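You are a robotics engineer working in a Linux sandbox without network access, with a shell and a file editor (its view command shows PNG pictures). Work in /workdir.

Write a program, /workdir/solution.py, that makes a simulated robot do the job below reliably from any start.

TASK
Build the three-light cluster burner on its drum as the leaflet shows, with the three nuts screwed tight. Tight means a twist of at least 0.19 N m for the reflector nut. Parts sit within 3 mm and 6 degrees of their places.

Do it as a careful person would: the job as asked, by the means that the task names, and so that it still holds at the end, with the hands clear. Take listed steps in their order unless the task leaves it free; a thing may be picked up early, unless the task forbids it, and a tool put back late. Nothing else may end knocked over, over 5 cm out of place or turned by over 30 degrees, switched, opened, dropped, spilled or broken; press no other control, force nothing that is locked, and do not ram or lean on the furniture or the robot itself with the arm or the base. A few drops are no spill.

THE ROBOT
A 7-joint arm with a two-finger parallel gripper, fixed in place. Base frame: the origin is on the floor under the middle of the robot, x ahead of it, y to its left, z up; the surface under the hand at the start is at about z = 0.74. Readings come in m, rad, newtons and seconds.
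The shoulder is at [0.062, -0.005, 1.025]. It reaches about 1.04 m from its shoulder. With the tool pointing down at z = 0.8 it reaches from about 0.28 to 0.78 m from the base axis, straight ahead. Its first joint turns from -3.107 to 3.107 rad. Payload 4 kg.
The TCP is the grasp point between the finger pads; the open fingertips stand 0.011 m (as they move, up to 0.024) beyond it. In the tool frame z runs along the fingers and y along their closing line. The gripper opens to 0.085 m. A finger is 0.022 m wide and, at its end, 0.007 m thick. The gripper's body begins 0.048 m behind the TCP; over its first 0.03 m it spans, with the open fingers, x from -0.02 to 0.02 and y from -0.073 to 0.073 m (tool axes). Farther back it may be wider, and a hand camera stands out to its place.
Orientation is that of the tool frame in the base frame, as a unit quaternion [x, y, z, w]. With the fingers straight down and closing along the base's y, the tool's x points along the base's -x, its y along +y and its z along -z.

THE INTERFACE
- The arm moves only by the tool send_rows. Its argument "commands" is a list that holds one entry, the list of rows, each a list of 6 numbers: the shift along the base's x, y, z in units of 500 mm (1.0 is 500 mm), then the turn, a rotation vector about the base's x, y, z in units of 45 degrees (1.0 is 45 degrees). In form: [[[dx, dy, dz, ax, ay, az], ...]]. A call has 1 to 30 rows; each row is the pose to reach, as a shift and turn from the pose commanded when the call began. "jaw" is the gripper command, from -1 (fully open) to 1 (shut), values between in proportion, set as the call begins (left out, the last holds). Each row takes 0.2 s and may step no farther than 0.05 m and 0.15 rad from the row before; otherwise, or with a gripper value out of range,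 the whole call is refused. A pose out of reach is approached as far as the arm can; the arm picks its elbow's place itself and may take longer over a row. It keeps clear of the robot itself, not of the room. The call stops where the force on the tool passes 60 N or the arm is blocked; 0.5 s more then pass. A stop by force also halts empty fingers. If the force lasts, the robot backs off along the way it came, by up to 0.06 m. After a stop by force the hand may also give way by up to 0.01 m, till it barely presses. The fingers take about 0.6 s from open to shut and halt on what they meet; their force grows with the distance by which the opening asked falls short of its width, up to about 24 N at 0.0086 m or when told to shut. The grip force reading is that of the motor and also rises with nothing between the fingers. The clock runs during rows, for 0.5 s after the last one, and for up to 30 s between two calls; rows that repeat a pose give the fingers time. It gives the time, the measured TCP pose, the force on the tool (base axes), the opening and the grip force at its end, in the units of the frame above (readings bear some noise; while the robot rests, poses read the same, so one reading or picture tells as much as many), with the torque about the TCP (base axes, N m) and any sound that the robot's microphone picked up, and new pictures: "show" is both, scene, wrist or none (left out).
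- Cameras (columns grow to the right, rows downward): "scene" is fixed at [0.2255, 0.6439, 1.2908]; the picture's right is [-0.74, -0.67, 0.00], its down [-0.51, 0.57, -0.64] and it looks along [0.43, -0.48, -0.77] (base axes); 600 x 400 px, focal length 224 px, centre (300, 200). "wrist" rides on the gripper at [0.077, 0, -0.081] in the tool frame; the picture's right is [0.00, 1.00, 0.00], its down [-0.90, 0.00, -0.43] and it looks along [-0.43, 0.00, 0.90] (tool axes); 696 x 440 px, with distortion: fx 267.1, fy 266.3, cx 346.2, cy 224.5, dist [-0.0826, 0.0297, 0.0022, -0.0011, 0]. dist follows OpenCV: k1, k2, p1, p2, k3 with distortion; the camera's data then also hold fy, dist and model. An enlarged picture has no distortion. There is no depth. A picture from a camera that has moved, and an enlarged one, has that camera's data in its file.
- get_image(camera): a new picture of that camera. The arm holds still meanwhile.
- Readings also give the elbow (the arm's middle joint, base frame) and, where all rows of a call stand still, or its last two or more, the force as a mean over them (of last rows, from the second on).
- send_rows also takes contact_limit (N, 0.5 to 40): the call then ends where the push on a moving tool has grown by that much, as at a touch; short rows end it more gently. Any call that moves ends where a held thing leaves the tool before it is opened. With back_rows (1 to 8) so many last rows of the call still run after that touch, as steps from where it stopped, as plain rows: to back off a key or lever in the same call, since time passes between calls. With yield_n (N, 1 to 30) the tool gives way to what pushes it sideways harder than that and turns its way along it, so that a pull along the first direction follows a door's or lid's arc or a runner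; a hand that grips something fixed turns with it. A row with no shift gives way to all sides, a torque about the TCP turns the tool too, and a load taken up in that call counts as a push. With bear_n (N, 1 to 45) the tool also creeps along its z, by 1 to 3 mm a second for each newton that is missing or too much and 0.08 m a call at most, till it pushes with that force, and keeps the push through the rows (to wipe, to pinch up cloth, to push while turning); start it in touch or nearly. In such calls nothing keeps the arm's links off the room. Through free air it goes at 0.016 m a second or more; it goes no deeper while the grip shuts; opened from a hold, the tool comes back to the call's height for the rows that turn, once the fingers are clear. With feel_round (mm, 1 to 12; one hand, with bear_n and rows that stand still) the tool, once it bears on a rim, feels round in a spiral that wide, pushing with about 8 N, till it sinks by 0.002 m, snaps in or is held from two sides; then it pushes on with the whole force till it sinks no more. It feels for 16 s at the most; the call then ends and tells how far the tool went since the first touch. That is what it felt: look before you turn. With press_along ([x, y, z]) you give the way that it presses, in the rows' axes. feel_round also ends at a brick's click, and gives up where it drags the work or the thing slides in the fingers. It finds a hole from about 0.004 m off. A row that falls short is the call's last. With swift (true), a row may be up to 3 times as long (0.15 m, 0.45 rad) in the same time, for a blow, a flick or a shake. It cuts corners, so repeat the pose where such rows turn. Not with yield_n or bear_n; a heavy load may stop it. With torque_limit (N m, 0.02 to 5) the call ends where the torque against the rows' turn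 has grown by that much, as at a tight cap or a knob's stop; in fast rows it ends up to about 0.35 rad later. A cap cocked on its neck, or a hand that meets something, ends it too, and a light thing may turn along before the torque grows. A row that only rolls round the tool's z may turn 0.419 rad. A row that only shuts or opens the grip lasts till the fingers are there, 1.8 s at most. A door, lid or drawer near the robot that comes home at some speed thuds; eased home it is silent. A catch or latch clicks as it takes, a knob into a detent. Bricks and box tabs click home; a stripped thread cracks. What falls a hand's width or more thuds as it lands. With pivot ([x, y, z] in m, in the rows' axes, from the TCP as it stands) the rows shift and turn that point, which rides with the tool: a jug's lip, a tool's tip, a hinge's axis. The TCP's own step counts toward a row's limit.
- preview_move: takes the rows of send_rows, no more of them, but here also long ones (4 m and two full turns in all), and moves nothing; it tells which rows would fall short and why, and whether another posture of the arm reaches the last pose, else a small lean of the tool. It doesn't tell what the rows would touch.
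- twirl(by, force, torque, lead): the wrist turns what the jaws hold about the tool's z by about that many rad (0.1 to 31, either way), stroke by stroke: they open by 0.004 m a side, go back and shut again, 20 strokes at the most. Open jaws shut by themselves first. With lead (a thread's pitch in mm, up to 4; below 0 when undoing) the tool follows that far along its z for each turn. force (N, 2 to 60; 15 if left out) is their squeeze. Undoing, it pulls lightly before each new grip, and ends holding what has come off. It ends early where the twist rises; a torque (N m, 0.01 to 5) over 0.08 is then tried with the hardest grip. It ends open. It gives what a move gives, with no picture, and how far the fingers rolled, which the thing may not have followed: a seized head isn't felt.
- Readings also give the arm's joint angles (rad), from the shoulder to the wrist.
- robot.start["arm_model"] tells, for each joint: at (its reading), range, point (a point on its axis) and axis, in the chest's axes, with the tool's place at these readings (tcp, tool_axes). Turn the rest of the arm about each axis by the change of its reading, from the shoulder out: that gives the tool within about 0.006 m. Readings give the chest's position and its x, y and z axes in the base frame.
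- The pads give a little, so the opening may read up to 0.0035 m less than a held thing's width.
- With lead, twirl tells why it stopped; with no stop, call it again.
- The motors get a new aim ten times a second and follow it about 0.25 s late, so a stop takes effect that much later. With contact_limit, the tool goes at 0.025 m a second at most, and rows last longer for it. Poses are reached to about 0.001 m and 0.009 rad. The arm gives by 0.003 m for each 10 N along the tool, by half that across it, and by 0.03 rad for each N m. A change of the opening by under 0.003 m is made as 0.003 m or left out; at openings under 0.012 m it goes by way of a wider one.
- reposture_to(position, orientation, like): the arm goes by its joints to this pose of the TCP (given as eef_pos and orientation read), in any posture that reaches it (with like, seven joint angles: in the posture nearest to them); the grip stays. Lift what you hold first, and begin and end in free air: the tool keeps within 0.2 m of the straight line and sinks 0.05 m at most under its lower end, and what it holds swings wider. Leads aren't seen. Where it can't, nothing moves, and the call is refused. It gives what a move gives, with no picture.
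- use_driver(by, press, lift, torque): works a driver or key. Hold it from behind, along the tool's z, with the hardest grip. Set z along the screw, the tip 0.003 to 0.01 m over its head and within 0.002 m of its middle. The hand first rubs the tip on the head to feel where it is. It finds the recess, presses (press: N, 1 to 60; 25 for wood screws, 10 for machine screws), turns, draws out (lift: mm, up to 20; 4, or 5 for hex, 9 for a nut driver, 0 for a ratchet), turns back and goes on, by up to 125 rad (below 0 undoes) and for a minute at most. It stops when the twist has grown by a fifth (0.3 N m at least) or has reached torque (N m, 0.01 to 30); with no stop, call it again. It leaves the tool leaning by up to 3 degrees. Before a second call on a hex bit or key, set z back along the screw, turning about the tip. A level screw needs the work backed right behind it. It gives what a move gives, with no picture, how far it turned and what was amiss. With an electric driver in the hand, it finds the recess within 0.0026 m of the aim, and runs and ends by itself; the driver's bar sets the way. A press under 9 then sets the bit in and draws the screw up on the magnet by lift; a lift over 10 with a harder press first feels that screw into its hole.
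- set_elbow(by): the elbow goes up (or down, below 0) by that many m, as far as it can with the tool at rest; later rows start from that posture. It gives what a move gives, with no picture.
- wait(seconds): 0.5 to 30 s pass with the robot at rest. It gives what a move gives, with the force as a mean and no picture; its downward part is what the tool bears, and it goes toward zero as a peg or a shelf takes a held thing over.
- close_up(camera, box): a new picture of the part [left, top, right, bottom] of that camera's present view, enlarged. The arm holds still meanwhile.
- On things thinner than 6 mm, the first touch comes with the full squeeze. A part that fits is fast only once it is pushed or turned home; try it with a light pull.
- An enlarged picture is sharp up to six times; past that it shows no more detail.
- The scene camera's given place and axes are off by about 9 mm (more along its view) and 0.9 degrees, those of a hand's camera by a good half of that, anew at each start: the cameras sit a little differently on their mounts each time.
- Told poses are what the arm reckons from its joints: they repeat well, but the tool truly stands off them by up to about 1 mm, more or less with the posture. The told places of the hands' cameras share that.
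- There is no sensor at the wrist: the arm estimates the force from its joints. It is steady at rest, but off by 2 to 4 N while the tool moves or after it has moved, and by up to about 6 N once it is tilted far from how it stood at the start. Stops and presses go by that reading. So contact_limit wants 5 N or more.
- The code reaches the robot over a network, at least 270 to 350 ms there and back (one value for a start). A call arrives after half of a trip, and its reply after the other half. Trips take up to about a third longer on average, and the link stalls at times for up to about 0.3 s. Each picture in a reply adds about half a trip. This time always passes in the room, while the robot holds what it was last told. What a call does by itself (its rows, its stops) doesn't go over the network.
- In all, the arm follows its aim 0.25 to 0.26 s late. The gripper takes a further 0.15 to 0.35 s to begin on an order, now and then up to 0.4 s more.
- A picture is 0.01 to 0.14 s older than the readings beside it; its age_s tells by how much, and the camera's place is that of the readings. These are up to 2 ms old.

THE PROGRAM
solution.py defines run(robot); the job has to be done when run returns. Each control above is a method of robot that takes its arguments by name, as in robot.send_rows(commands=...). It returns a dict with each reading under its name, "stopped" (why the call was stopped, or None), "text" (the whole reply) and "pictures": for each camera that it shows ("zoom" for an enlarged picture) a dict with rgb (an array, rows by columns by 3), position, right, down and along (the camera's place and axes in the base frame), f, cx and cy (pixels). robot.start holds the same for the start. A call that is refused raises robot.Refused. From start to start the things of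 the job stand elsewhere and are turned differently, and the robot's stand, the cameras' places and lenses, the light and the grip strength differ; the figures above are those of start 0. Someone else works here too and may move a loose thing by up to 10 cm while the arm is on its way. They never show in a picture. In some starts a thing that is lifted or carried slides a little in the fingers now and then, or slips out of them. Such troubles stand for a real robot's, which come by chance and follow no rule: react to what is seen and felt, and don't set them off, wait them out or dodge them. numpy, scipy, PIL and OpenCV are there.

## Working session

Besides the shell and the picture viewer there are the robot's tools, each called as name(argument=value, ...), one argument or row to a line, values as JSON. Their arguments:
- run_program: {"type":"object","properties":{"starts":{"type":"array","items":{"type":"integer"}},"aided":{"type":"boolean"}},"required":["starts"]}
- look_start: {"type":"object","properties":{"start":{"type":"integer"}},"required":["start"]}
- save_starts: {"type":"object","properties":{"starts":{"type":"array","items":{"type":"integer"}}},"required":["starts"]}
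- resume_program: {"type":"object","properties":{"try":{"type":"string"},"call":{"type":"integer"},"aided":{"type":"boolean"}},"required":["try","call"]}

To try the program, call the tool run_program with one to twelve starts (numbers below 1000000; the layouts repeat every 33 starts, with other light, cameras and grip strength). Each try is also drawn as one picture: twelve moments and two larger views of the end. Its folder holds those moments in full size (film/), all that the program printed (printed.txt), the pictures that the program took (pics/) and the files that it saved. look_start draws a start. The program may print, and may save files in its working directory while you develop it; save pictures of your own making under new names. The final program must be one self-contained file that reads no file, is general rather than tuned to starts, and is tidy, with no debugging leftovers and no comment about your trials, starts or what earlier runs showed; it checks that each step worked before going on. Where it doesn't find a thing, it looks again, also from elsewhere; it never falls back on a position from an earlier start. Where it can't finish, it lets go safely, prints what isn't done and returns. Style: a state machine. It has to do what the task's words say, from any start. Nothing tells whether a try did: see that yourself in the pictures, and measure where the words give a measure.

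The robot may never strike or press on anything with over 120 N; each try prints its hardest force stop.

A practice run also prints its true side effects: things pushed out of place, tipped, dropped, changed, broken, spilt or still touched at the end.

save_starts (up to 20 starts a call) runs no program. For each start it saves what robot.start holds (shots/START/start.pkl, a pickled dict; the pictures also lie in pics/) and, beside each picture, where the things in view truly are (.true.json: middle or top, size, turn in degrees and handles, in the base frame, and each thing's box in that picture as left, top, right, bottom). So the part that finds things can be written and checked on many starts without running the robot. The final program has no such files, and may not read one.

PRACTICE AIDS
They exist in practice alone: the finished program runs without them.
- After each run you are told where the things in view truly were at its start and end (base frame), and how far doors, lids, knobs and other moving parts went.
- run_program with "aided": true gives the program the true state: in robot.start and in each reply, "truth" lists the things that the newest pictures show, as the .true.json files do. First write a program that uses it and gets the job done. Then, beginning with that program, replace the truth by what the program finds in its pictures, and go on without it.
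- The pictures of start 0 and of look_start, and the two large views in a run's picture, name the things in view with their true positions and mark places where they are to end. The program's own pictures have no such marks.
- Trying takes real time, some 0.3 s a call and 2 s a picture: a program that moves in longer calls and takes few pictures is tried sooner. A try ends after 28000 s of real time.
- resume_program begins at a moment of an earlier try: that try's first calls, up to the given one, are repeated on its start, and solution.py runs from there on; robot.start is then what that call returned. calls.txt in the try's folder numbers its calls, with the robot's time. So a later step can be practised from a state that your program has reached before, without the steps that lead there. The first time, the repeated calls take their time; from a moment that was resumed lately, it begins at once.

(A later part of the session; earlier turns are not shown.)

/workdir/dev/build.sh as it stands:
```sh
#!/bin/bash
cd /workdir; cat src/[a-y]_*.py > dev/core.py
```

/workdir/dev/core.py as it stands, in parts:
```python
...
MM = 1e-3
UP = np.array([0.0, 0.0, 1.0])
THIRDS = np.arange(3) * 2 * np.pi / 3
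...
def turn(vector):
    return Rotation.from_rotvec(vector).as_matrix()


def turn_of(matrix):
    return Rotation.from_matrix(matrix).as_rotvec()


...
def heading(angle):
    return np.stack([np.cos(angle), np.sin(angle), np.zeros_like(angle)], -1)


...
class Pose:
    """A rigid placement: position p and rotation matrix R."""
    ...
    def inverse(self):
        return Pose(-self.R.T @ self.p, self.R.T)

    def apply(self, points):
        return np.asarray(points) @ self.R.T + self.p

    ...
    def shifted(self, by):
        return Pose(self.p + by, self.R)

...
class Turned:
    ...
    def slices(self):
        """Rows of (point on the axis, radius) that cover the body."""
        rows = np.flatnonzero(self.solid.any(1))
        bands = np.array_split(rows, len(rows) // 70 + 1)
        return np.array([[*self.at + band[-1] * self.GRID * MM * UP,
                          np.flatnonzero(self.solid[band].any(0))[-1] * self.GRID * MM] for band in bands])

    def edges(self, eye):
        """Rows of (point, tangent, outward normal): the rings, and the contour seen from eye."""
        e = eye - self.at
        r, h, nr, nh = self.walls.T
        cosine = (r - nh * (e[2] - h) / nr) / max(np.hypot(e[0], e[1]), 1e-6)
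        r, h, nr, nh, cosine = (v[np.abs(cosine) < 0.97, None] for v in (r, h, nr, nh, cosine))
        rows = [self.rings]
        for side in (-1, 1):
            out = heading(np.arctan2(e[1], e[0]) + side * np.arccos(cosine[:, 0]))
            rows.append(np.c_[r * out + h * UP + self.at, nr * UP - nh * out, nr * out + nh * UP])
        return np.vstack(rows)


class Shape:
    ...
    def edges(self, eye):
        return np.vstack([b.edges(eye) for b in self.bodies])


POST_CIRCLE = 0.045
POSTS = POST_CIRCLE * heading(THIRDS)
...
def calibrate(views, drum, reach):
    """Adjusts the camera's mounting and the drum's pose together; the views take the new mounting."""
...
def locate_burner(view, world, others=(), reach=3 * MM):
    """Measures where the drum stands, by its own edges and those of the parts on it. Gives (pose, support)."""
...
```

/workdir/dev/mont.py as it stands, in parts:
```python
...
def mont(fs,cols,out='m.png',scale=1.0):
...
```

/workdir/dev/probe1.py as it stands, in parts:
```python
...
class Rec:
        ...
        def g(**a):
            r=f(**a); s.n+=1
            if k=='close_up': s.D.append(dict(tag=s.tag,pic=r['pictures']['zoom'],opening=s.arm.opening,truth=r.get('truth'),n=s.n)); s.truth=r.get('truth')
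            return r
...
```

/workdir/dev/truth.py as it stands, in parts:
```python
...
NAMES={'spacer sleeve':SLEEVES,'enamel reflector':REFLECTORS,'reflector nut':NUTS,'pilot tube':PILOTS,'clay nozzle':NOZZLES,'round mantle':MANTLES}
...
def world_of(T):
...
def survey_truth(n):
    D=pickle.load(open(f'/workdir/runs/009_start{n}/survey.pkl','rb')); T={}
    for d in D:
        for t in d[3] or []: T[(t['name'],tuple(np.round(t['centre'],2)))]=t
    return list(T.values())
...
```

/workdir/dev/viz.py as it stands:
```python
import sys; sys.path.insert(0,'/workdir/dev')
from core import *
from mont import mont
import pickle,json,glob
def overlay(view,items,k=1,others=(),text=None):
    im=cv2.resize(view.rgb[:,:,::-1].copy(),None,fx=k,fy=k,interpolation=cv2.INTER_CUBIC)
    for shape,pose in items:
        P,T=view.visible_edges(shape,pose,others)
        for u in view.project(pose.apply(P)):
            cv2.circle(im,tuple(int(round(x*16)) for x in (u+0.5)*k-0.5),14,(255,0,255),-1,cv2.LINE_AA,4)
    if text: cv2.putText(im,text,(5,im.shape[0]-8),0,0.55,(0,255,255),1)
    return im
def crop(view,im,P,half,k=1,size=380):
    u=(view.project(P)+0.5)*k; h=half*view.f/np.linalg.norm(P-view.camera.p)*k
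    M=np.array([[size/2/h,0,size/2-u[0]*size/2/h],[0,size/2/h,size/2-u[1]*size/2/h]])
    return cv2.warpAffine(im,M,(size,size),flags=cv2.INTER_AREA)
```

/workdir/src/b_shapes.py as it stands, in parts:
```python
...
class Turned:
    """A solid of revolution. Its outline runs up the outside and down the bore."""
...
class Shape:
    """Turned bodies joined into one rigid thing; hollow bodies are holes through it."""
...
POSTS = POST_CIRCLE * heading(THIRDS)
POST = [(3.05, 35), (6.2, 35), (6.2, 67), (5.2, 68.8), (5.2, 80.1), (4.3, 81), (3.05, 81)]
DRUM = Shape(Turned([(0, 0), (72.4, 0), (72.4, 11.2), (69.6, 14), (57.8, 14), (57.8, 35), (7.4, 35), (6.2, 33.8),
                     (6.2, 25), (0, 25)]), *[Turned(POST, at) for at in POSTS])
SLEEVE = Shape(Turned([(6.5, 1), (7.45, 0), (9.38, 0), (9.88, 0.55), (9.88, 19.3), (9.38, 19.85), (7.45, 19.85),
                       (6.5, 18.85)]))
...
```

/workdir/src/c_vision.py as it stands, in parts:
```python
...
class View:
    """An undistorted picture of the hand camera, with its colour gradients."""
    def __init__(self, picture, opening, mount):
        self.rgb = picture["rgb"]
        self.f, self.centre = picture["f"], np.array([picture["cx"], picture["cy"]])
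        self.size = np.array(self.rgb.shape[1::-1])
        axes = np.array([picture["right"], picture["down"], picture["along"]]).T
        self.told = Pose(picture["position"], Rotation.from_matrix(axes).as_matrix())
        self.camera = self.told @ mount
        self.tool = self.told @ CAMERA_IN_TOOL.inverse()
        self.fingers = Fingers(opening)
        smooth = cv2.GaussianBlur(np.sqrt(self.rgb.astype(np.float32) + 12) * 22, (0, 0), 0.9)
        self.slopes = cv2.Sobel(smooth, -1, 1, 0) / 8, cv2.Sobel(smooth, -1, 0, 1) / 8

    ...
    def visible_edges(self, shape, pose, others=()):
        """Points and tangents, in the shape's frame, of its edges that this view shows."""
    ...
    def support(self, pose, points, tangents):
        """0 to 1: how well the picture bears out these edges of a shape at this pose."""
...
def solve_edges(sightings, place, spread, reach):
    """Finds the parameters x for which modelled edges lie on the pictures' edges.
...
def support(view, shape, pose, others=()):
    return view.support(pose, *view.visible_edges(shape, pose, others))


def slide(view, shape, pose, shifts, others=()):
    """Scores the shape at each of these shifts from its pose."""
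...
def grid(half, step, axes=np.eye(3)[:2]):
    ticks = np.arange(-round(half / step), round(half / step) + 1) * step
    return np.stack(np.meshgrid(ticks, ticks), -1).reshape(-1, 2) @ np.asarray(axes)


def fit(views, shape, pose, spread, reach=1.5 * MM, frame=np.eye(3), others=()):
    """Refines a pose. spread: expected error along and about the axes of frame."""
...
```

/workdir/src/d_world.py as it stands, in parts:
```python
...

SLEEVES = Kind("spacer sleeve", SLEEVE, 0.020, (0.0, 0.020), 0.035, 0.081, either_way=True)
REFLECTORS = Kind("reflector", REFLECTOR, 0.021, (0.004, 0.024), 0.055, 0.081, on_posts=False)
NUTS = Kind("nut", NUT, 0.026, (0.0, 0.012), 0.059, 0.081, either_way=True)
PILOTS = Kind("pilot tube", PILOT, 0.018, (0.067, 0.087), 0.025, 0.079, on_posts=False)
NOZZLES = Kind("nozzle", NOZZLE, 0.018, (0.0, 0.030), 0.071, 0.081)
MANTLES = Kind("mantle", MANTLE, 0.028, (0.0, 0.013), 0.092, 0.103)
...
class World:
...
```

View /workdir/tmp/m.png

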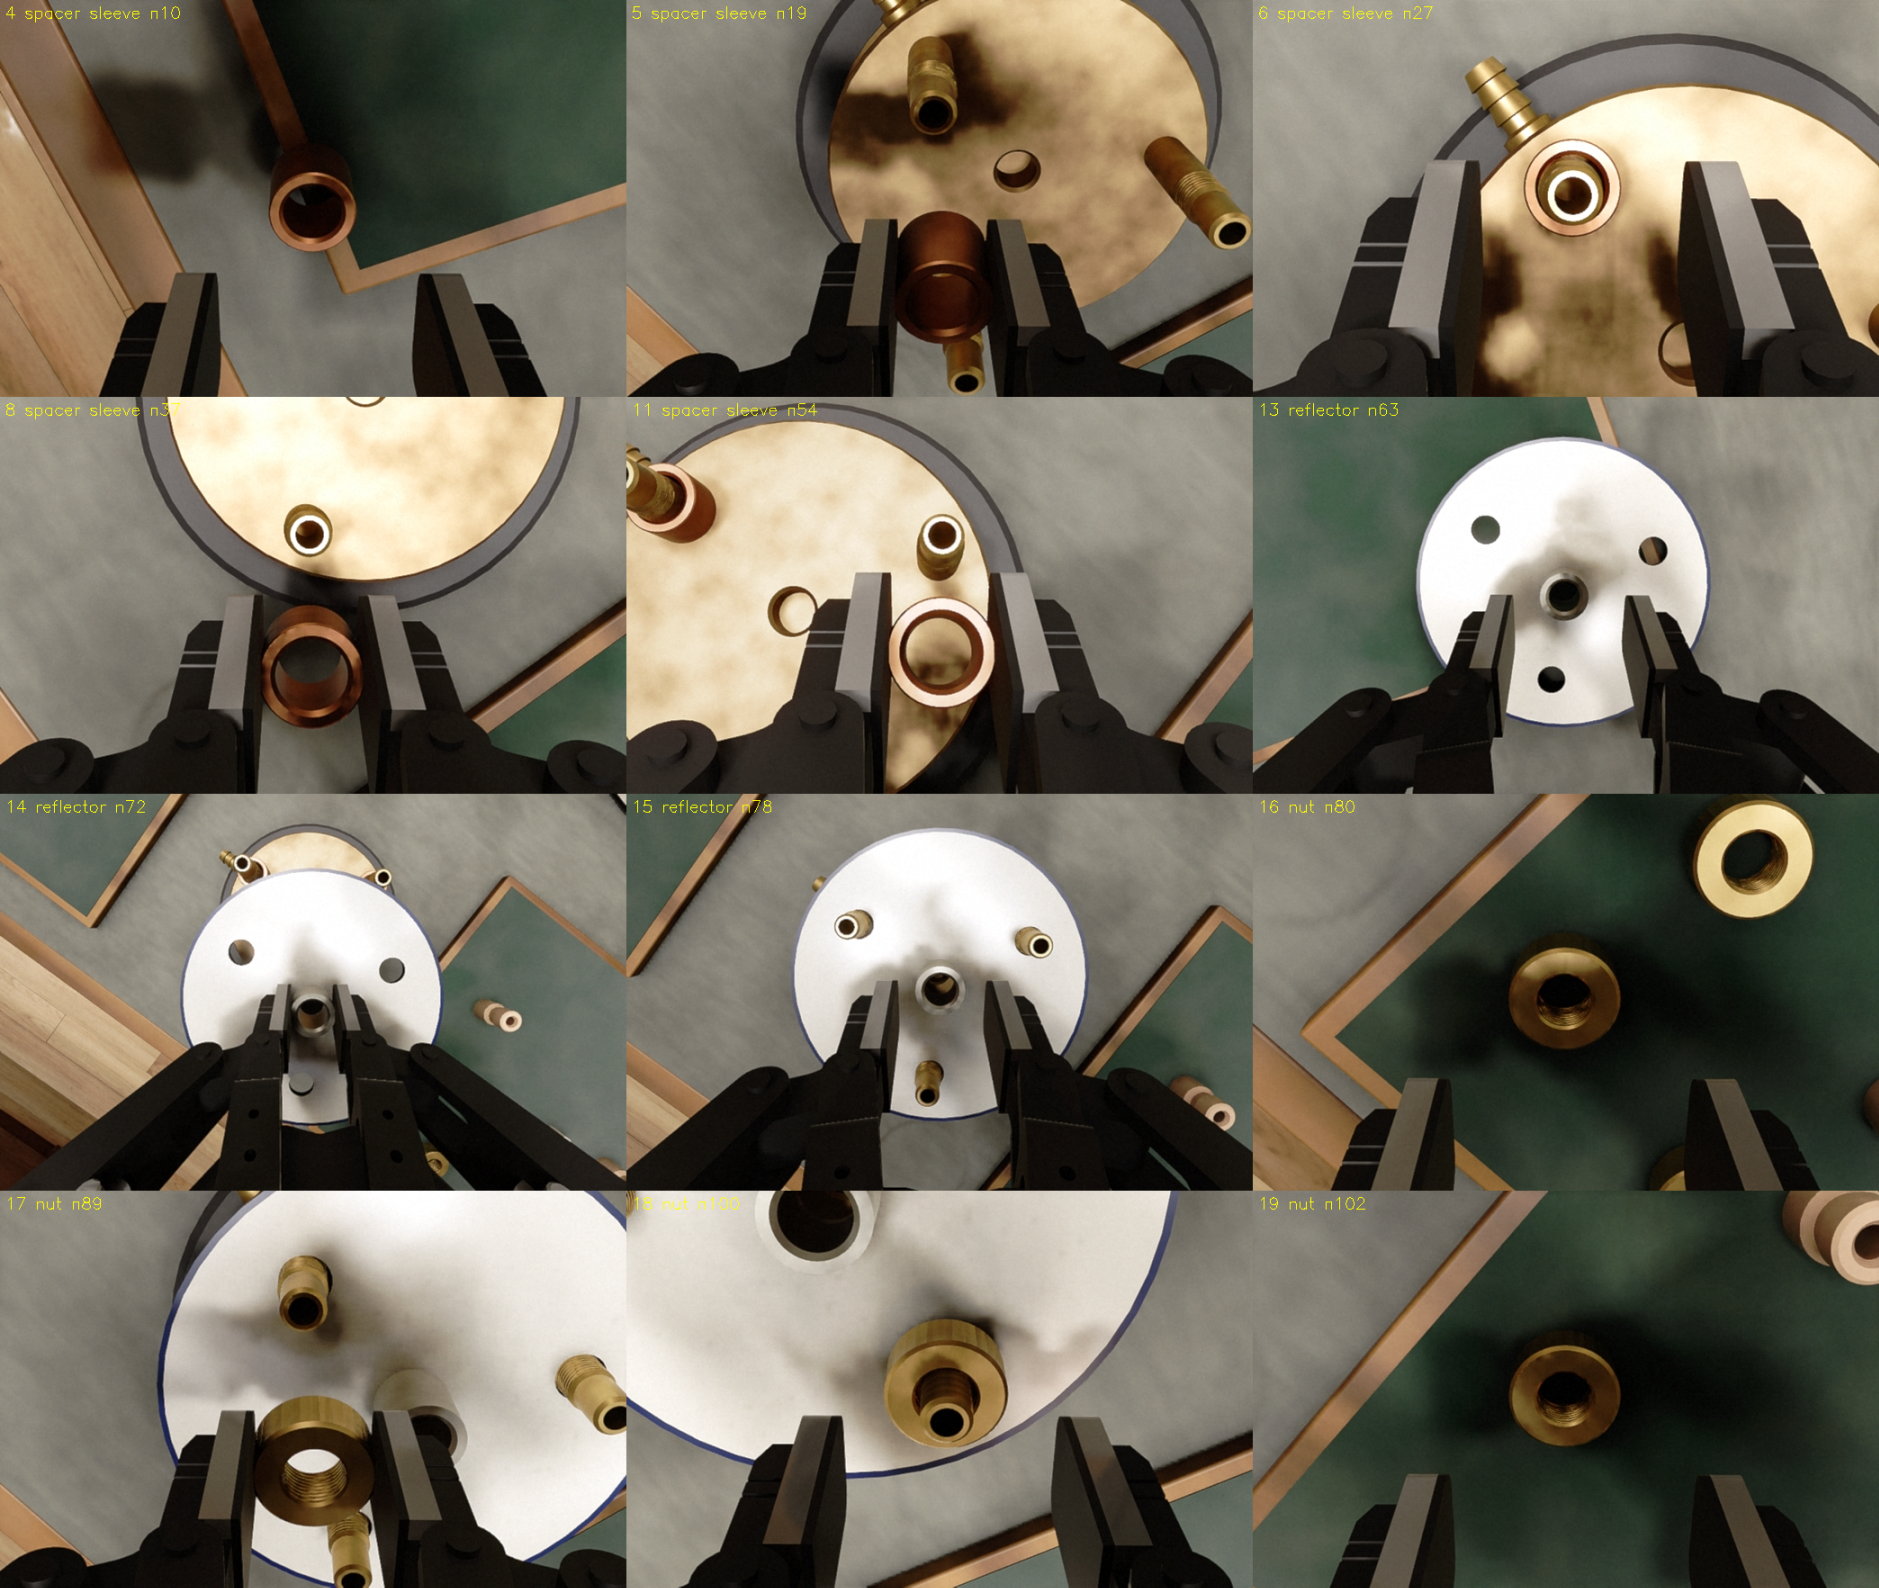

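```bash
cd /workdir && python3 - <<'E'
p='/workdir/src/b_shapes.py'; s=open(p).read()
i=s.index('POST = ['); j=s.index('SLEEVE =')
s=s[:i]+'''POST = [(3.05, 34), (6.2, 34), (6.2, 66), (5.2, 67.8), (5.2, 79.1), (4.3, 80), (3.05, 80)]
DRUM = Shape(Turned([(0, 0), (72.4, 0), (72.4, 10.2), (69.6, 13), (57.8, 13), (57.8, 34), (7.4, 34), (6.2, 32.8),
                     (6.2, 24), (0, 24)]), *[Turned(POST, at) for at in POSTS])
'''+s[j:]
open(p,'w').write(s)
p='/workdir/src/d_world.py'; s=open(p).read()
s=s.replace("0.035, 0.081","0.034, 0.080").replace("0.055, 0.081","0.054, 0.080").replace("0.059, 0.081","0.0585, 0.080").replace("0.025, 0.079","0.024, 0.078").replace("0.071, 0.081","0.070, 0.080")
open(p,'w').write(s)
p='/workdir/src/c_vision.py'; s=open(p).read()
s=s.replace("np.sqrt(self.rgb.astype(np.float32) + 12) * 22","np.log(self.rgb.astype(np.float32) + 25) * 120")
open(p,'w').write(s)
E
dev/build.sh; cat > dev/c3.py <<'E'
from truth import *
def calibrate2(views,drum,reach,zs,others):
    base=views[0].told.inverse()@views[0].camera
    def parts(x):
        return base@Pose(x[:3],turn(x[3:6])), Pose(drum.p+x[6:9],turn(x[9]*UP)@drum.R)
    def place(x):
        m,d=parts(x); out=[]
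        for v in views:
            q=(v.told@m).inverse()@d
            S=np.diag([1+x[10],1+x[10],1]); out.append(Pose(S@q.p,S@q.R))
        return out
    s=[(v,*v.visible_edges(DRUM,drum)) for v in views]
    x=solve_edges(s,place,[.006]*3+[.015]*3+[.01,.01,.003,.1,zs],reach)
    m,d=parts(x)
    for v in views: v.camera=v.told@m; v.f*=1+x[10]
    return m,d
D=pickle.load(open('/workdir/runs/010_start9/views.pkl','rb'))
S=pickle.load(open('/workdir/runs/009_start9/survey.pkl','rb'))
w=world_of(survey_truth(9))
for name,sel,sv in (('cal4',[0,1,2,3],[]),('cal4+near',[0,1,2,3,5,6,8,9,11,12],[]),('all',[0,1,2,3,5,6,8,9,11,12],[3,6,7,8,9,10,11])):
  for zs in (1e-7,0.02):
    V=[View(D[i]['pic'],D[i]['opening'],Pose()) for i in sel]+[View(S[i][1],S[i][2],Pose()) for i in sv]; d=w.drum; f0=V[0].f
    for reach in (.012,.006,.003,.0015,.001,.001,.001,.001,.001): m,d=calibrate2(V,d,reach,zs,[])
    print(name,'mount',np.round(m.p*1e3,1),np.round(np.degrees(turn_of(m.R)),2),'drum',np.round(d.p*1e3,1),'f %.4f'%(V[0].f/f0),np.round([support(v,DRUM,d) for v in V],2))
    w2=World(drum=d)
    print('    resid',[tuple(np.round((locate_burner(v,w2,reach=0.002)[0].p-d.p)[:2]*1e3,1).tolist()) for v in V])
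E
cd dev; python3 c3.py; python3 -c "
import pickle
D=pickle.load(open('/workdir/runs/010_start9/views.pkl','rb'))
print(D[0]['pic']['f'],D[0]['pic']['position'],D[0]['pic']['along'])
print({t['name']:t['size'] for d in D for t in d['truth']})"
```

```text
cal4 mount [-4.9  5.9 -3.9] [ 0.66  0.08 -0.63] drum [426.7 465.1 739.7] f 1.0000 [0.82 0.81 0.82 0.77]
    resid [(0.0, 0.2), (0.0, -0.1), (-0.1, -0.0), (0.2, -0.0)]
cal4 mount [-5.   6.4 -6.7] [ 0.75  0.08 -0.58] drum [426.7 465.1 739.7] f 1.0123 [0.82 0.81 0.82 0.79]
    resid [(-0.0, 0.2), (-0.0, -0.1), (-0.1, 0.0), (0.2, -0.1)]
cal4+near mount [-4.1  6.4 -4. ] [ 0.75 -0.14 -0.4 ] drum [426.7 465.2 739.7] f 1.0000 [0.82 0.81 0.82 0.76 0.51 0.42 0.8  0.53 0.42 0.34]
    resid [(0.0, 0.1), (0.0, -0.1), (-0.1, 0.0), (0.3, -0.4), (0.1, 1.1), (-0.6, 0.4), (-0.0, 0.3), (0.2, 0.8), (2.0, 0.2), (0.0, -0.3)]
cal4+near mount [-3.9  7.8 -7.4] [ 1.07 -0.14 -0.59] drum [426.8 465.2 739.1] f 1.0169 [0.81 0.8  0.82 0.78 0.66 0.46 0.8  0.66 0.39 0.37]
    resid [(-0.1, 0.0), (0.0, -0.2), (-0.2, 0.1), (0.4, -0.3), (0.1, 0.4), (0.0, 0.0), (-0.2, 0.0), (-0.3, 0.3), (0.3, -0.3), (0.3, -0.9)]
all mount [-4.1  6.1 -5. ] [ 0.59 -0.21 -0.24] drum [426.7 465.2 740.7] f 1.0000 [0.82 0.81 0.82 0.73 0.45 0.35 0.81 0.55 0.43 0.35 0.52 0.68 0.81 0.76
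 0.81 0.76 0.65]
    resid [(0.0, 0.2), (-0.1, -0.1), (0.1, -0.0), (-0.0, -0.7), (0.1, 1.5), (0.8, 1.6), (-0.1, 0.2), (0.3, 0.6), (1.7, 0.1), (1.9, 0.5), (-0.1, -0.6), (-1.4, 1.3), (-0.1, -0.0), (0.1, 0.1), (-0.1, 0.2), (0.5, -0.4), (1.1, 0.1)]
all mount [-4.4  5.9 -5.8] [ 0.62 -0.13 -0.27] drum [426.7 465.2 740.1] f 1.0053 [0.82 0.81 0.82 0.78 0.46 0.38 0.81 0.53 0.41 0.35 0.51 0.69 0.81 0.76
 0.81 0.72 0.61]
    resid [(0.0, 0.2), (-0.1, -0.2), (-0.0, -0.0), (0.2, -0.4), (0.1, 1.4), (-0.8, 0.4), (-0.0, 0.3), (0.2, 0.7), (1.9, 0.3), (2.1, 0.5), (0.3, -1.0), (-1.2, 1.4), (-0.1, -0.1), (0.1, 0.0), (-0.1, 0.2), (0.9, -0.3), (1.1, 0.5)]
619.2 [0.4637 0.5117 1.0124] [-0.2675 -0.3411 -0.9012]
{'cluster drum': [0.148, 0.155, 0.081], 'spacer sleeve': [0.02, 0.02, 0.02], 'clay nozzle': [0.018, 0.018, 0.032], 'round mantle': [0.028, 0.028, 0.04], 'enamel reflector': [0.14, 0.14, 0.024], 'pilot tube': [0.018, 0.018, 0.094], 'reflector nut': [0.026, 0.026, 0.012], 'cluster burner parts board': [0.27, 0.28, 0.01]}
```

```bash
cd /workdir && cat > dev/c4.py <<'E'
from truth import *
def calibrate2(views,drum,sc,reach,zs):
    base=views[0].told.inverse()@views[0].camera
    def parts(x):
        return base@Pose(x[:3],turn(x[3:6])), Pose(drum.p+x[6:9],turn(x[9]*UP)@drum.R)
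    def place(x):
        m,d=parts(x); out=[]
        for v in views:
            q=(v.told@m).inverse()@d
            S=np.diag([1+x[10],1+x[10],1]); out.append(Pose(S@q.p,S@q.R*(sc+x[11])))
        return out
    s=[(v,*v.visible_edges(DRUM,drum)) for v in views]
    x=solve_edges(s,place,[.01]*3+[.03]*3+[.01,.01,.003,.1,zs,.04],reach)
    m,d=parts(x)
    for v in views: v.camera=v.told@m; v.f*=1+x[10]
    return m,d,sc+x[11]
D=pickle.load(open('/workdir/runs/010_start9/views.pkl','rb'))
for n in [-9,0,1,9,11,13,22,24,26,27,28,30,31]:
  S=pickle.load(open(f'/workdir/runs/009_start{abs(n)}/survey.pkl','rb'))
  w=world_of(survey_truth(abs(n)))
  for zs in (1e-7,0.04):
    V=[View(s[1],s[2],Pose()) for s in S]
    if n<0: V+=[View(D[i]['pic'],D[i]['opening'],Pose()) for i in [0,1,2,3,5,6,8,9,11,12]]
    d=w.drum; f0=V[0].f; sc=1
    for reach in (.012,.006,.004,.003,.003,.002,.002,.0015,.001,.001,.001,.001): m,d,sc=calibrate2(V,d,sc,reach,zs)
    ds=Pose(d.p,d.R*sc)
    print(n,'mount',np.round(m.p*1e3,1),np.round(np.degrees(turn_of(m.R)),2),'z %.1f'%(d.p[2]*1e3),'f %.4f scale %.4f'%(V[0].f/f0,sc),np.round([x for x in [v.support(ds,*v.visible_edges(DRUM,d)) for v in V] if x>0],2))
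E
cd dev; python3 c4.py
```

```text
-9 mount [-4.3  7.  -9.4] [ 0.62 -0.19 -0.23] z 739.3 f 1.0000 scale 1.0205 [0.79 0.79 0.81 0.76 0.81 0.75 0.66 0.81 0.81 0.82 0.79 0.69 0.72 0.81
 0.72 0.7  0.72]
-9 mount [-4.3  7.1 -9.8] [ 0.63 -0.19 -0.23] z 739.3 f 1.0015 scale 1.0205 [0.79 0.79 0.81 0.75 0.81 0.75 0.66 0.81 0.81 0.82 0.79 0.69 0.72 0.81
 0.72 0.7  0.72]
0 mount [-3.2 -6.6 -5.9] [-0.1   0.73  0.02] z 738.5 f 1.0000 scale 1.0212 [0.84 0.79 0.78 0.82 0.78 0.81 0.81 0.76]
0 mount [-3.2 -6.5 -6.8] [-0.08  0.73  0.02] z 738.4 f 1.0029 scale 1.0219 [0.84 0.78 0.78 0.82 0.78 0.81 0.81 0.76]
1 mount [ 3.1 -3.1 -6.3] [-0.01  0.32 -0.01] z 739.4 f 1.0000 scale 1.0215 [0.86 0.82 0.83 0.83 0.81 0.82 0.82 0.83]
1 mount [ 3.1 -3.2 -5.2] [-0.04  0.33 -0.01] z 739.4 f 0.9963 scale 1.0206 [0.86 0.82 0.83 0.83 0.81 0.82 0.82 0.83]
9 mount [ -4.4   7.4 -10.1] [ 0.65 -0.2  -0.24] z 740.0 f 1.0000 scale 1.0216 [0.8  0.78 0.81 0.76 0.81 0.78 0.73]
9 mount [-4.4  7.3 -9.2] [ 0.62 -0.2  -0.24] z 740.1 f 0.9969 scale 1.0208 [0.8  0.78 0.81 0.76 0.81 0.78 0.73]
11 mount [-1.8  1.8  6. ] [ 0.03  0.13 -0.54] z 739.5 f 1.0000 scale 1.0187 [0.83 0.83 0.83 0.8  0.8  0.79 0.82]
11 mount [-1.8  1.8  6.1] [ 0.03  0.13 -0.54] z 739.5 f 0.9996 scale 1.0186 [0.83 0.83 0.83 0.8  0.8  0.79 0.82]
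13 mount [2.2 9.5 3.3] [ 0.55 -0.14 -0.52] z 739.3 f 1.0000 scale 1.0216 [0.82 0.81 0.82 0.82 0.82 0.81 0.82]
13 mount [2.2 9.5 3.5] [ 0.54 -0.14 -0.52] z 739.3 f 0.9992 scale 1.0215 [0.82 0.81 0.82 0.82 0.82 0.81 0.82]
22 mount [-0.4 -5.2 15.7] [-0.31  0.34 -0.01] z 739.7 f 1.0000 scale 1.0204 [0.85 0.82 0.83 0.83 0.81 0.82 0.83 0.81]
22 mount [-0.4 -5.2 15.7] [-0.31  0.34 -0.01] z 739.7 f 0.9998 scale 1.0204 [0.85 0.82 0.83 0.83 0.81 0.82 0.83 0.81]
24 mount [-2.2  0.4 -2.9] [-0.41  0.09  0.53] z 739.5 f 1.0000 scale 1.0212 [0.75 0.76 0.79 0.75 0.75 0.77 0.77]
24 mount [-2.2  0.4 -2.7] [-0.42  0.09  0.53] z 739.5 f 0.9991 scale 1.0210 [0.75 0.76 0.79 0.75 0.75 0.77 0.77]
26 mount [ 2.9  4.1 -5.3] [-0.03  0.17 -0.49] z 739.3 f 1.0000 scale 1.0208 [0.76 0.81 0.8  0.79 0.77 0.77 0.75 0.77]
26 mount [ 2.8  4.2 -5.7] [-0.02  0.17 -0.5 ] z 739.3 f 1.0015 scale 1.0211 [0.76 0.81 0.8  0.79 0.77 0.77 0.74 0.77]
27 mount [-2.2  1.   7.5] [-0.02  0.19 -0.3 ] z 739.2 f 1.0000 scale 1.0188 [0.76 0.89 0.78 0.78 0.79 0.77 0.77]
27 mount [-2.2  0.9  7.5] [-0.02  0.19 -0.3 ] z 739.2 f 1.0000 scale 1.0187 [0.76 0.89 0.78 0.78 0.79 0.77 0.77]
28 mount [ 1.1  2.1 -0.4] [ 0.34 -0.02  0.31] z 739.2 f 1.0000 scale 1.0199 [0.8  0.74 0.81 0.79 0.8  0.78 0.79]
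28 mount [ 1.1  2.1 -0.1] [ 0.33 -0.02  0.31] z 739.2 f 0.9988 scale 1.0196 [0.8  0.74 0.81 0.79 0.8  0.78 0.79]
30 mount [-2.1  1.2  2.4] [ 0.26 -0.17  0.1 ] z 739.6 f 1.0000 scale 1.0173 [0.79 0.84 0.81 0.78 0.79 0.78 0.79]
30 mount [-2.1  1.1  2.7] [ 0.25 -0.17  0.1 ] z 739.6 f 0.9989 scale 1.0170 [0.79 0.84 0.81 0.78 0.79 0.78 0.79]
31 mount [-0.7  1.  -0.9] [-0.05  0.14 -0.15] z 739.0 f 1.0000 scale 1.0203 [0.87 0.83 0.72 0.85 0.82 0.82 0.83 0.82]
31 mount [-0.7  1.  -0.7] [-0.06  0.14 -0.15] z 739.0 f 0.9991 scale 1.0201 [0.87 0.83 0.72 0.85 0.82 0.82 0.83 0.82]
```

```bash
cd /workdir && python3 - <<'E'
p='/workdir/src/b_shapes.py'; s=open(p).read()
i=s.index('POST_CIRCLE =')
s=s[:i]+'''POSTS = 0.046 * heading(THIRDS)
POST = [(3.1, 34), (6.3, 34), (6.3, 66.7), (5.3, 68.5), (5.3, 80.1), (4.4, 81), (3.1, 81)]
DRUM = Shape(Turned([(0, 0), (73.9, 0), (73.9, 9.8), (71, 12.6), (59, 12.6), (59, 34), (7.5, 34), (6.3, 32.8),
                     (6.3, 24), (0, 24)]), *[Turned(POST, at) for at in POSTS])
SLEEVE = Shape(Turned([(6.6, 1), (7.6, 0), (9.5, 0), (10, 0.5), (10, 19.5), (9.5, 20), (7.6, 20), (6.6, 19)]))
REFLECTOR = Shape(Turned([(7.1, 0), (70, 0), (70, 3), (68.6, 4), (10.7, 4), (10.7, 24), (8.1, 24), (7.1, 23)]),
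                  *[Turned([(0, 0), (7.1, 0), (7.1, 4), (0, 4)], at, hollow=True) for at in POSTS])
NUT = Shape(Turned([(6.5, 0.7), (7.1, 0), (12.2, 0), (13, 0.8), (13, 11.2), (12.2, 12), (7.1, 12), (6.5, 11.3)]))
PILOT = Shape(Turned([(0, 0), (5, 0), (6, 1), (6, 74), (9, 74), (9, 88.4), (7, 92), (3.5, 94), (0, 94)]))
HOLDER = Shape(Turned([(7.7, 0), (14, 0), (14, 24), (7.7, 24)]))
NOZZLE = Shape(Turned([(5.5, 1), (6.5, 0), (8.5, 0), (9, 0.5), (9, 14), (6.8, 17), (6.8, 19.8), (8, 22), (8, 31),
                       (7, 32), (4.5, 32), (2.8, 30.3), (2.8, 13), (5.5, 13)]))
MANTLE = Shape(Turned([(8.4, 1), (9.4, 0), (13.5, 0), (14, 0.5), (14, 12.4), (13.4, 13), (10.8, 13), (12.5, 19.7),
                       (12.5, 27.4), (9.8, 34.4), (5.5, 39.1), (0, 39.1), (0, 11), (8.4, 11)]))


'''
i=s.index('        rows = np.flatnonzero(self.solid.any(1))'); j=s.index('    def edges(self, eye):')
s=s[:i]+'''        radii = [np.flatnonzero(row)[-1] if row.any() else None for row in self.solid]
        bands = []
        for h, r in ((h, r) for h, r in enumerate(radii) if r is not None):
            if not bands or h - bands[-1][0] > 70 or abs(r - bands[-1][2]) > 20:
                bands.append([h, h, r])
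            bands[-1][1:] = h, max(r, bands[-1][2])
        return np.array([[*self.at + (h - 1) * self.GRID * MM * UP, r * self.GRID * MM] for _, h, r in bands])

'''+s[j:]
open(p,'w').write(s)
p='/workdir/src/d_world.py'; s=open(p).read()
s=s.replace(", 0.080",", 0.081").replace("0.0585","0.058")
open(p,'w').write(s)
E
dev/build.sh; cat > dev/m1.py <<'E'
# refit outlines of the shapes from many views
from truth import *
import core,time
def cal(V,drum):
    for reach in (.012,.006,.004,.003,.002,.0015,.001,.001): m,drum=calibrate(V,drum,reach)
    return m,drum
def instances():
    out=[]; drums=[]
    for n in [0,1,9,11,13,22,24,26,27,28,30,31]:
        S=pickle.load(open(f'/workdir/runs/009_start{n}/survey.pkl','rb')); w=world_of(survey_truth(n))
        V=[View(s[1],s[2],Pose()) for s in S]; m,d=cal(V,w.drum)
        print(n,np.round(m.p*1e3,1),'%.1f'%(d.p[2]*1e3),flush=True)
        out.append((n,m,d))
    return out
if __name__=='__main__':
    pickle.dump(instances(),open('/workdir/tmp/cal.pkl','wb'))
    for k in (DRUM,SLEEVE,REFLECTOR,NUT,PILOT,NOZZLE,MANTLE): print(len(k.slices),np.round(k.slices[:8,2:]*1e3,1).tolist())
E
cd dev; python3 m1.py; cat geo5.py | head -30; python3 -c "
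import pickle
G=pickle.load(open('/workdir/runs/007_start0/geo.pkl','rb')); print(type(G),len(G)); print([ (g[0] if isinstance(g,tuple) else list(g.keys())) for g in G][:45])"
```

```text
0 [-3.1 -6.6 -5.9] 739.1
1 [ 3.1 -3.1 -6.2] 740.0
9 [ -4.4   7.3 -10. ] 740.7
11 [-1.8  1.8  5.5] 740.1
13 [2.3 9.5 3.4] 740.0
22 [-0.4 -5.1 15.5] 740.4
24 [-2.1  0.4 -2.9] 740.1
26 [ 2.8  4.1 -5.4] 740.0
27 [-2.2  1.   7. ] 739.8
28 [ 1.1  2.2 -0.7] 739.8
30 [-2.   1.3  1.5] 740.1
31 [-0.7  1.1 -1.1] 739.7
28 [[7.0, 73.9], [11.7, 73.9], [12.6, 71.8], [19.7, 59.0], [26.8, 59.0], [33.9, 59.0], [34.0, 59.0], [41.0, 6.3]]
3 [[7.0, 10.0], [14.1, 10.0], [20.0, 10.0]]
4 [[4.0, 70.0], [11.1, 10.7], [18.2, 10.7], [24.0, 10.7]]
2 [[7.0, 13.0], [12.0, 13.0]]
16 [[7.0, 6.0], [14.1, 6.0], [21.2, 6.0], [28.3, 6.0], [35.4, 6.0], [42.5, 6.0], [49.6, 6.0], [56.7, 6.0]]
6 [[7.0, 9.0], [14.1, 9.0], [16.9, 8.9], [24.0, 8.0], [31.1, 8.0], [32.0, 7.8]]
8 [[7.0, 14.0], [13.0, 14.0], [20.1, 12.5], [27.2, 12.5], [32.7, 12.5], [35.9, 10.4], [38.2, 8.3], [39.1, 6.2]]
from geo4 import *
from scipy.optimize import minimize
def refine(name,idx,make,p0,steps=(0.4,0.2,0.1,0.05),extra=None,lim=1.0,zs=0.004):
    p=dict(p0)
    F=[[FIT[i][1],FIT[i][2]] for i in idx]
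    def score(p):
        shapes=make(p); t=0
        for v,pose in F:
            for s in shapes:
                P,T=v.visible_edges(s,pose,[(o,pose) for o in shapes if o is not s])
                if len(P)==0: continue
                u,n=v.outline(v.camera.inverse()@pose,P,T)
                e=v.edge_strength(u[:,None],n[:,None]); t+=(e**2-0.08).sum()
        return t
    for st in steps:
        for rep in range(2):
            shapes=make(p)
            for f in F: f[1]=fit([f[0]],shapes[0],f[1],[.002,.002,zs,0.003,0.003,0.02],others=[(o,f[1]) for o in shapes[1:]],reach=0.001)
            b=score(p)
            for k in p:
                for sg in (1,-1):
                    while abs(p[k]+sg*st-p0[k])<=lim:
                        q=dict(p); q[k]+=sg*st; s=score(q)
                        if s>b+0.3: p,b=q,s
                        else: break
    print(name,{k:round(v,2) for k,v in p.items()},round(b),[f[1].p.round(4).tolist() for f in F],flush=True)
    return p,F
class NS(dict): __getattr__=dict.__getitem__
def W(f): return lambda p:f(NS(p))
which=sys.argv[1:]
<class 'list'> 39
['drum', 'drum', 'drum', 'drum', 'drum', 'drum', 'drum', 'drum', 'drum', 'drum', 'drum', 'drum', 'enamel reflector', 'enamel reflector', 'enamel reflector', 'enamel reflector', 'pilot tube', 'pilot tube', 'pilot tube', 'pilot tube', 'spacer sleeve', 'spacer sleeve', 'spacer sleeve', 'spacer sleeve', 'clay nozzle', 'clay nozzle', 'clay nozzle', 'clay nozzle', 'clay nozzle', 'round mantle', 'round mantle', 'round mantle', 'round mantle', 'round mantle', 'reflector nut', 'reflector nut', 'reflector nut', 'reflector nut', 'reflector nut']
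```

```bash
cd /workdir/dev && python3 -c "
import pickle
G=pickle.load(open('/workdir/runs/007_start0/geo.pkl','rb')); g=G[13]; print([type(x) for x in g], g[1] if not hasattr(g[1],'keys') else list(g[1].keys()), list(g[-1].keys()) if hasattr(g[-1],'keys') else g[-1])"; head -20 geo4.py
```

```text
[<class 'str'>, <class 'numpy.ndarray'>, <class 'dict'>, <class 'dict'>] [0.512 0.579 0.762] ['eef_pos', 'orientation', 'joint angles']
from viz import *
D=pickle.load(open('runs/007_start0/geo.pkl','rb'))
x=np.load('dev/cal1.npy'); mount=Pose(x[:3],turn(x[3:6]))
S={'drum':DRUM,'enamel reflector':REFLECTOR,'pilot tube':PILOT,'spacer sleeve':SLEEVE,'clay nozzle':NOZZLE,'round mantle':MANTLE,'reflector nut':NUT}
FIT=[]
for i,(n,P,c,r) in enumerate(D):
    v=View(c,0.085,mount); s=S[n]; oth=[]
    if n=='drum': pose=Pose([x[6],x[7],x[8]-0.081],turn([0,0,x[9]]))
    else: pose=Pose([P[0],P[1],0.7495],turn([0,0,np.radians(5+90)]))
    if n=='pilot tube': oth=[(HOLDER,pose)]
    g=grid(0.004,0.0003); pose=pose.shifted(g[slide(v,s,pose,g,oth).argmax()])
    pose=fit([v],s,pose,[.002,.002,.001,0,0,0.05],others=oth)
    FIT.append((n,v,pose,oth))
if __name__=='__main__':
    ims=[]
    for i in (0,11,13,14,17,18,19,21,23,26,27,28,30,31,32,35,36,38):
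        n,v,pose,oth=FIT[i]; s=S[n]
        im=overlay(v,[(s,pose)]+([(HOLDER,pose)] if oth else []),2)
        ims.append(crop(v,im,pose.apply(UP*s.height/2),max(s.radius*1.1,s.height*0.62,0.016),2,size=320))
        print(i,n,pose.p.round(4),round(support(v,s,pose),2))
```

```bash
cd /workdir/dev && cat > m2.py <<'E'
from truth import *
from m1 import cal
G=pickle.load(open('/workdir/runs/007_start0/geo.pkl','rb'))
S=pickle.load(open('/workdir/runs/009_start0/survey.pkl','rb')); w=world_of(survey_truth(0))
C={n:(m,d) for n,m,d in pickle.load(open('/workdir/tmp/cal.pkl','rb'))}
V=[View(s[1],s[2],C[0][0]) for s in S]+[View(g[2],0.085,C[0][0]) for g in G if g[0]=='drum']
m0,d0=cal(V,C[0][1]); dz=d0.p[2]-0.74
FIT=[]
for n,P,c,r in G:
    v=View(c,0.085,m0); oth=[]
    if n=='drum': FIT.append((DRUM,v,d0,[])); continue
    s=NAMES[n].shape; pose=Pose([P[0],P[1],0.75+dz],turn([0,0,np.radians(95)]))
    if s is PILOT: oth=[(HOLDER,pose)]
    g=grid(0.004,0.0003); pose=pose.shifted(g[slide(v,s,pose,g,oth).argmax()])
    pose=fit([v],s,pose,[.002,.002,0,0,0,0.05],others=oth)
    FIT.append((s,v,pose,oth))
if __name__=='__main__':
    print(np.round(m0.p*1e3,1),d0.p)
    ims=[]
    for i in (0,11,13,14,17,18,19,21,23,26,27,28,30,31,32,35,36,38):
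        s,v,pose,oth=FIT[i]
        im=overlay(v,[(s,pose)]+([(HOLDER,pose)] if oth else []),2)
        ims.append(crop(v,im,pose.apply(UP*s.height/2),max(s.radius*1.1,s.height*0.62,0.016),2,size=320))
    for s,v,pose,oth in FIT[12:]:
        f=pose
        for r in (.002,.001): f=fit([v],s,f,[.003,.003,.004,0,0,0],r,others=oth)
        print(round(s.height*1e3),pose.p.round(4),round(support(v,s,pose,oth),2),'free dz %.1f'%(1e3*(f.p-pose.p)[2]),round(support(v,s,f,oth),2))
    mont(ims,6,'/workdir/tmp/m.png')
E
python3 m2.py
```

```text
[-3.4 -6.5 -6. ] [0.45882521 0.3678468  0.73911978]
24 [0.5132 0.5789 0.7491] 0.8 free dz 1.2 0.81
24 [0.5132 0.579  0.7491] 0.76 free dz 0.1 0.76
24 [0.5132 0.5792 0.7491] 0.78 free dz -0.2 0.78
24 [0.513  0.5796 0.7491] 0.77 free dz 0.0 0.77
94 [0.4846 0.7377 0.7491] 0.53 free dz 0.7 0.53
94 [0.4845 0.7379 0.7491] 0.57 free dz -0.3 0.57
94 [0.4846 0.738  0.7491] 0.67 free dz -2.3 0.67
94 [0.4844 0.7384 0.7491] 0.67 free dz -2.1 0.67
20 [0.3803 0.5731 0.7491] 0.84 free dz 2.5 0.83
20 [0.3804 0.5729 0.7491] 0.79 free dz 1.3 0.78
20 [0.3808 0.5734 0.7491] 0.8 free dz 1.6 0.79
20 [0.3798 0.5737 0.7491] 0.78 free dz 1.2 0.79
32 [0.4001 0.0151 0.7491] 0.0 free dz 0.0 0.0
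32 [0.4001 0.0151 0.7491] 0.0 free dz 0.0 0.0
32 [0.4039 0.0189 0.7491] 0.69 free dz 0.3 0.69
32 [0.4042 0.0188 0.7491] 0.69 free dz 0.3 0.69
32 [0.4044 0.0185 0.7491] 0.69 free dz -0.1 0.69
39 [0.4568 0.1802 0.7491] 0.57 free dz 2.5 0.55
39 [0.4567 0.18   0.7491] 0.64 free dz 1.0 0.63
39 [0.4564 0.1799 0.7491] 0.63 free dz 0.0 0.63
39 [0.4567 0.1796 0.7491] 0.57 free dz -0.1 0.57
39 [0.4564 0.1801 0.7491] 0.57 free dz -0.2 0.57
12 [0.5403 0.2253 0.7491] 0.82 free dz 1.1 0.82
12 [0.5399 0.2248 0.7491] 0.76 free dz 0.9 0.75
12 [0.5397 0.2249 0.7491] 0.73 free dz 0.0 0.73
12 [0.5399 0.2243 0.7491] 0.74 free dz 0.2 0.74
12 [0.5395 0.2245 0.7491] 0.76 free dz 0.5 0.76
```

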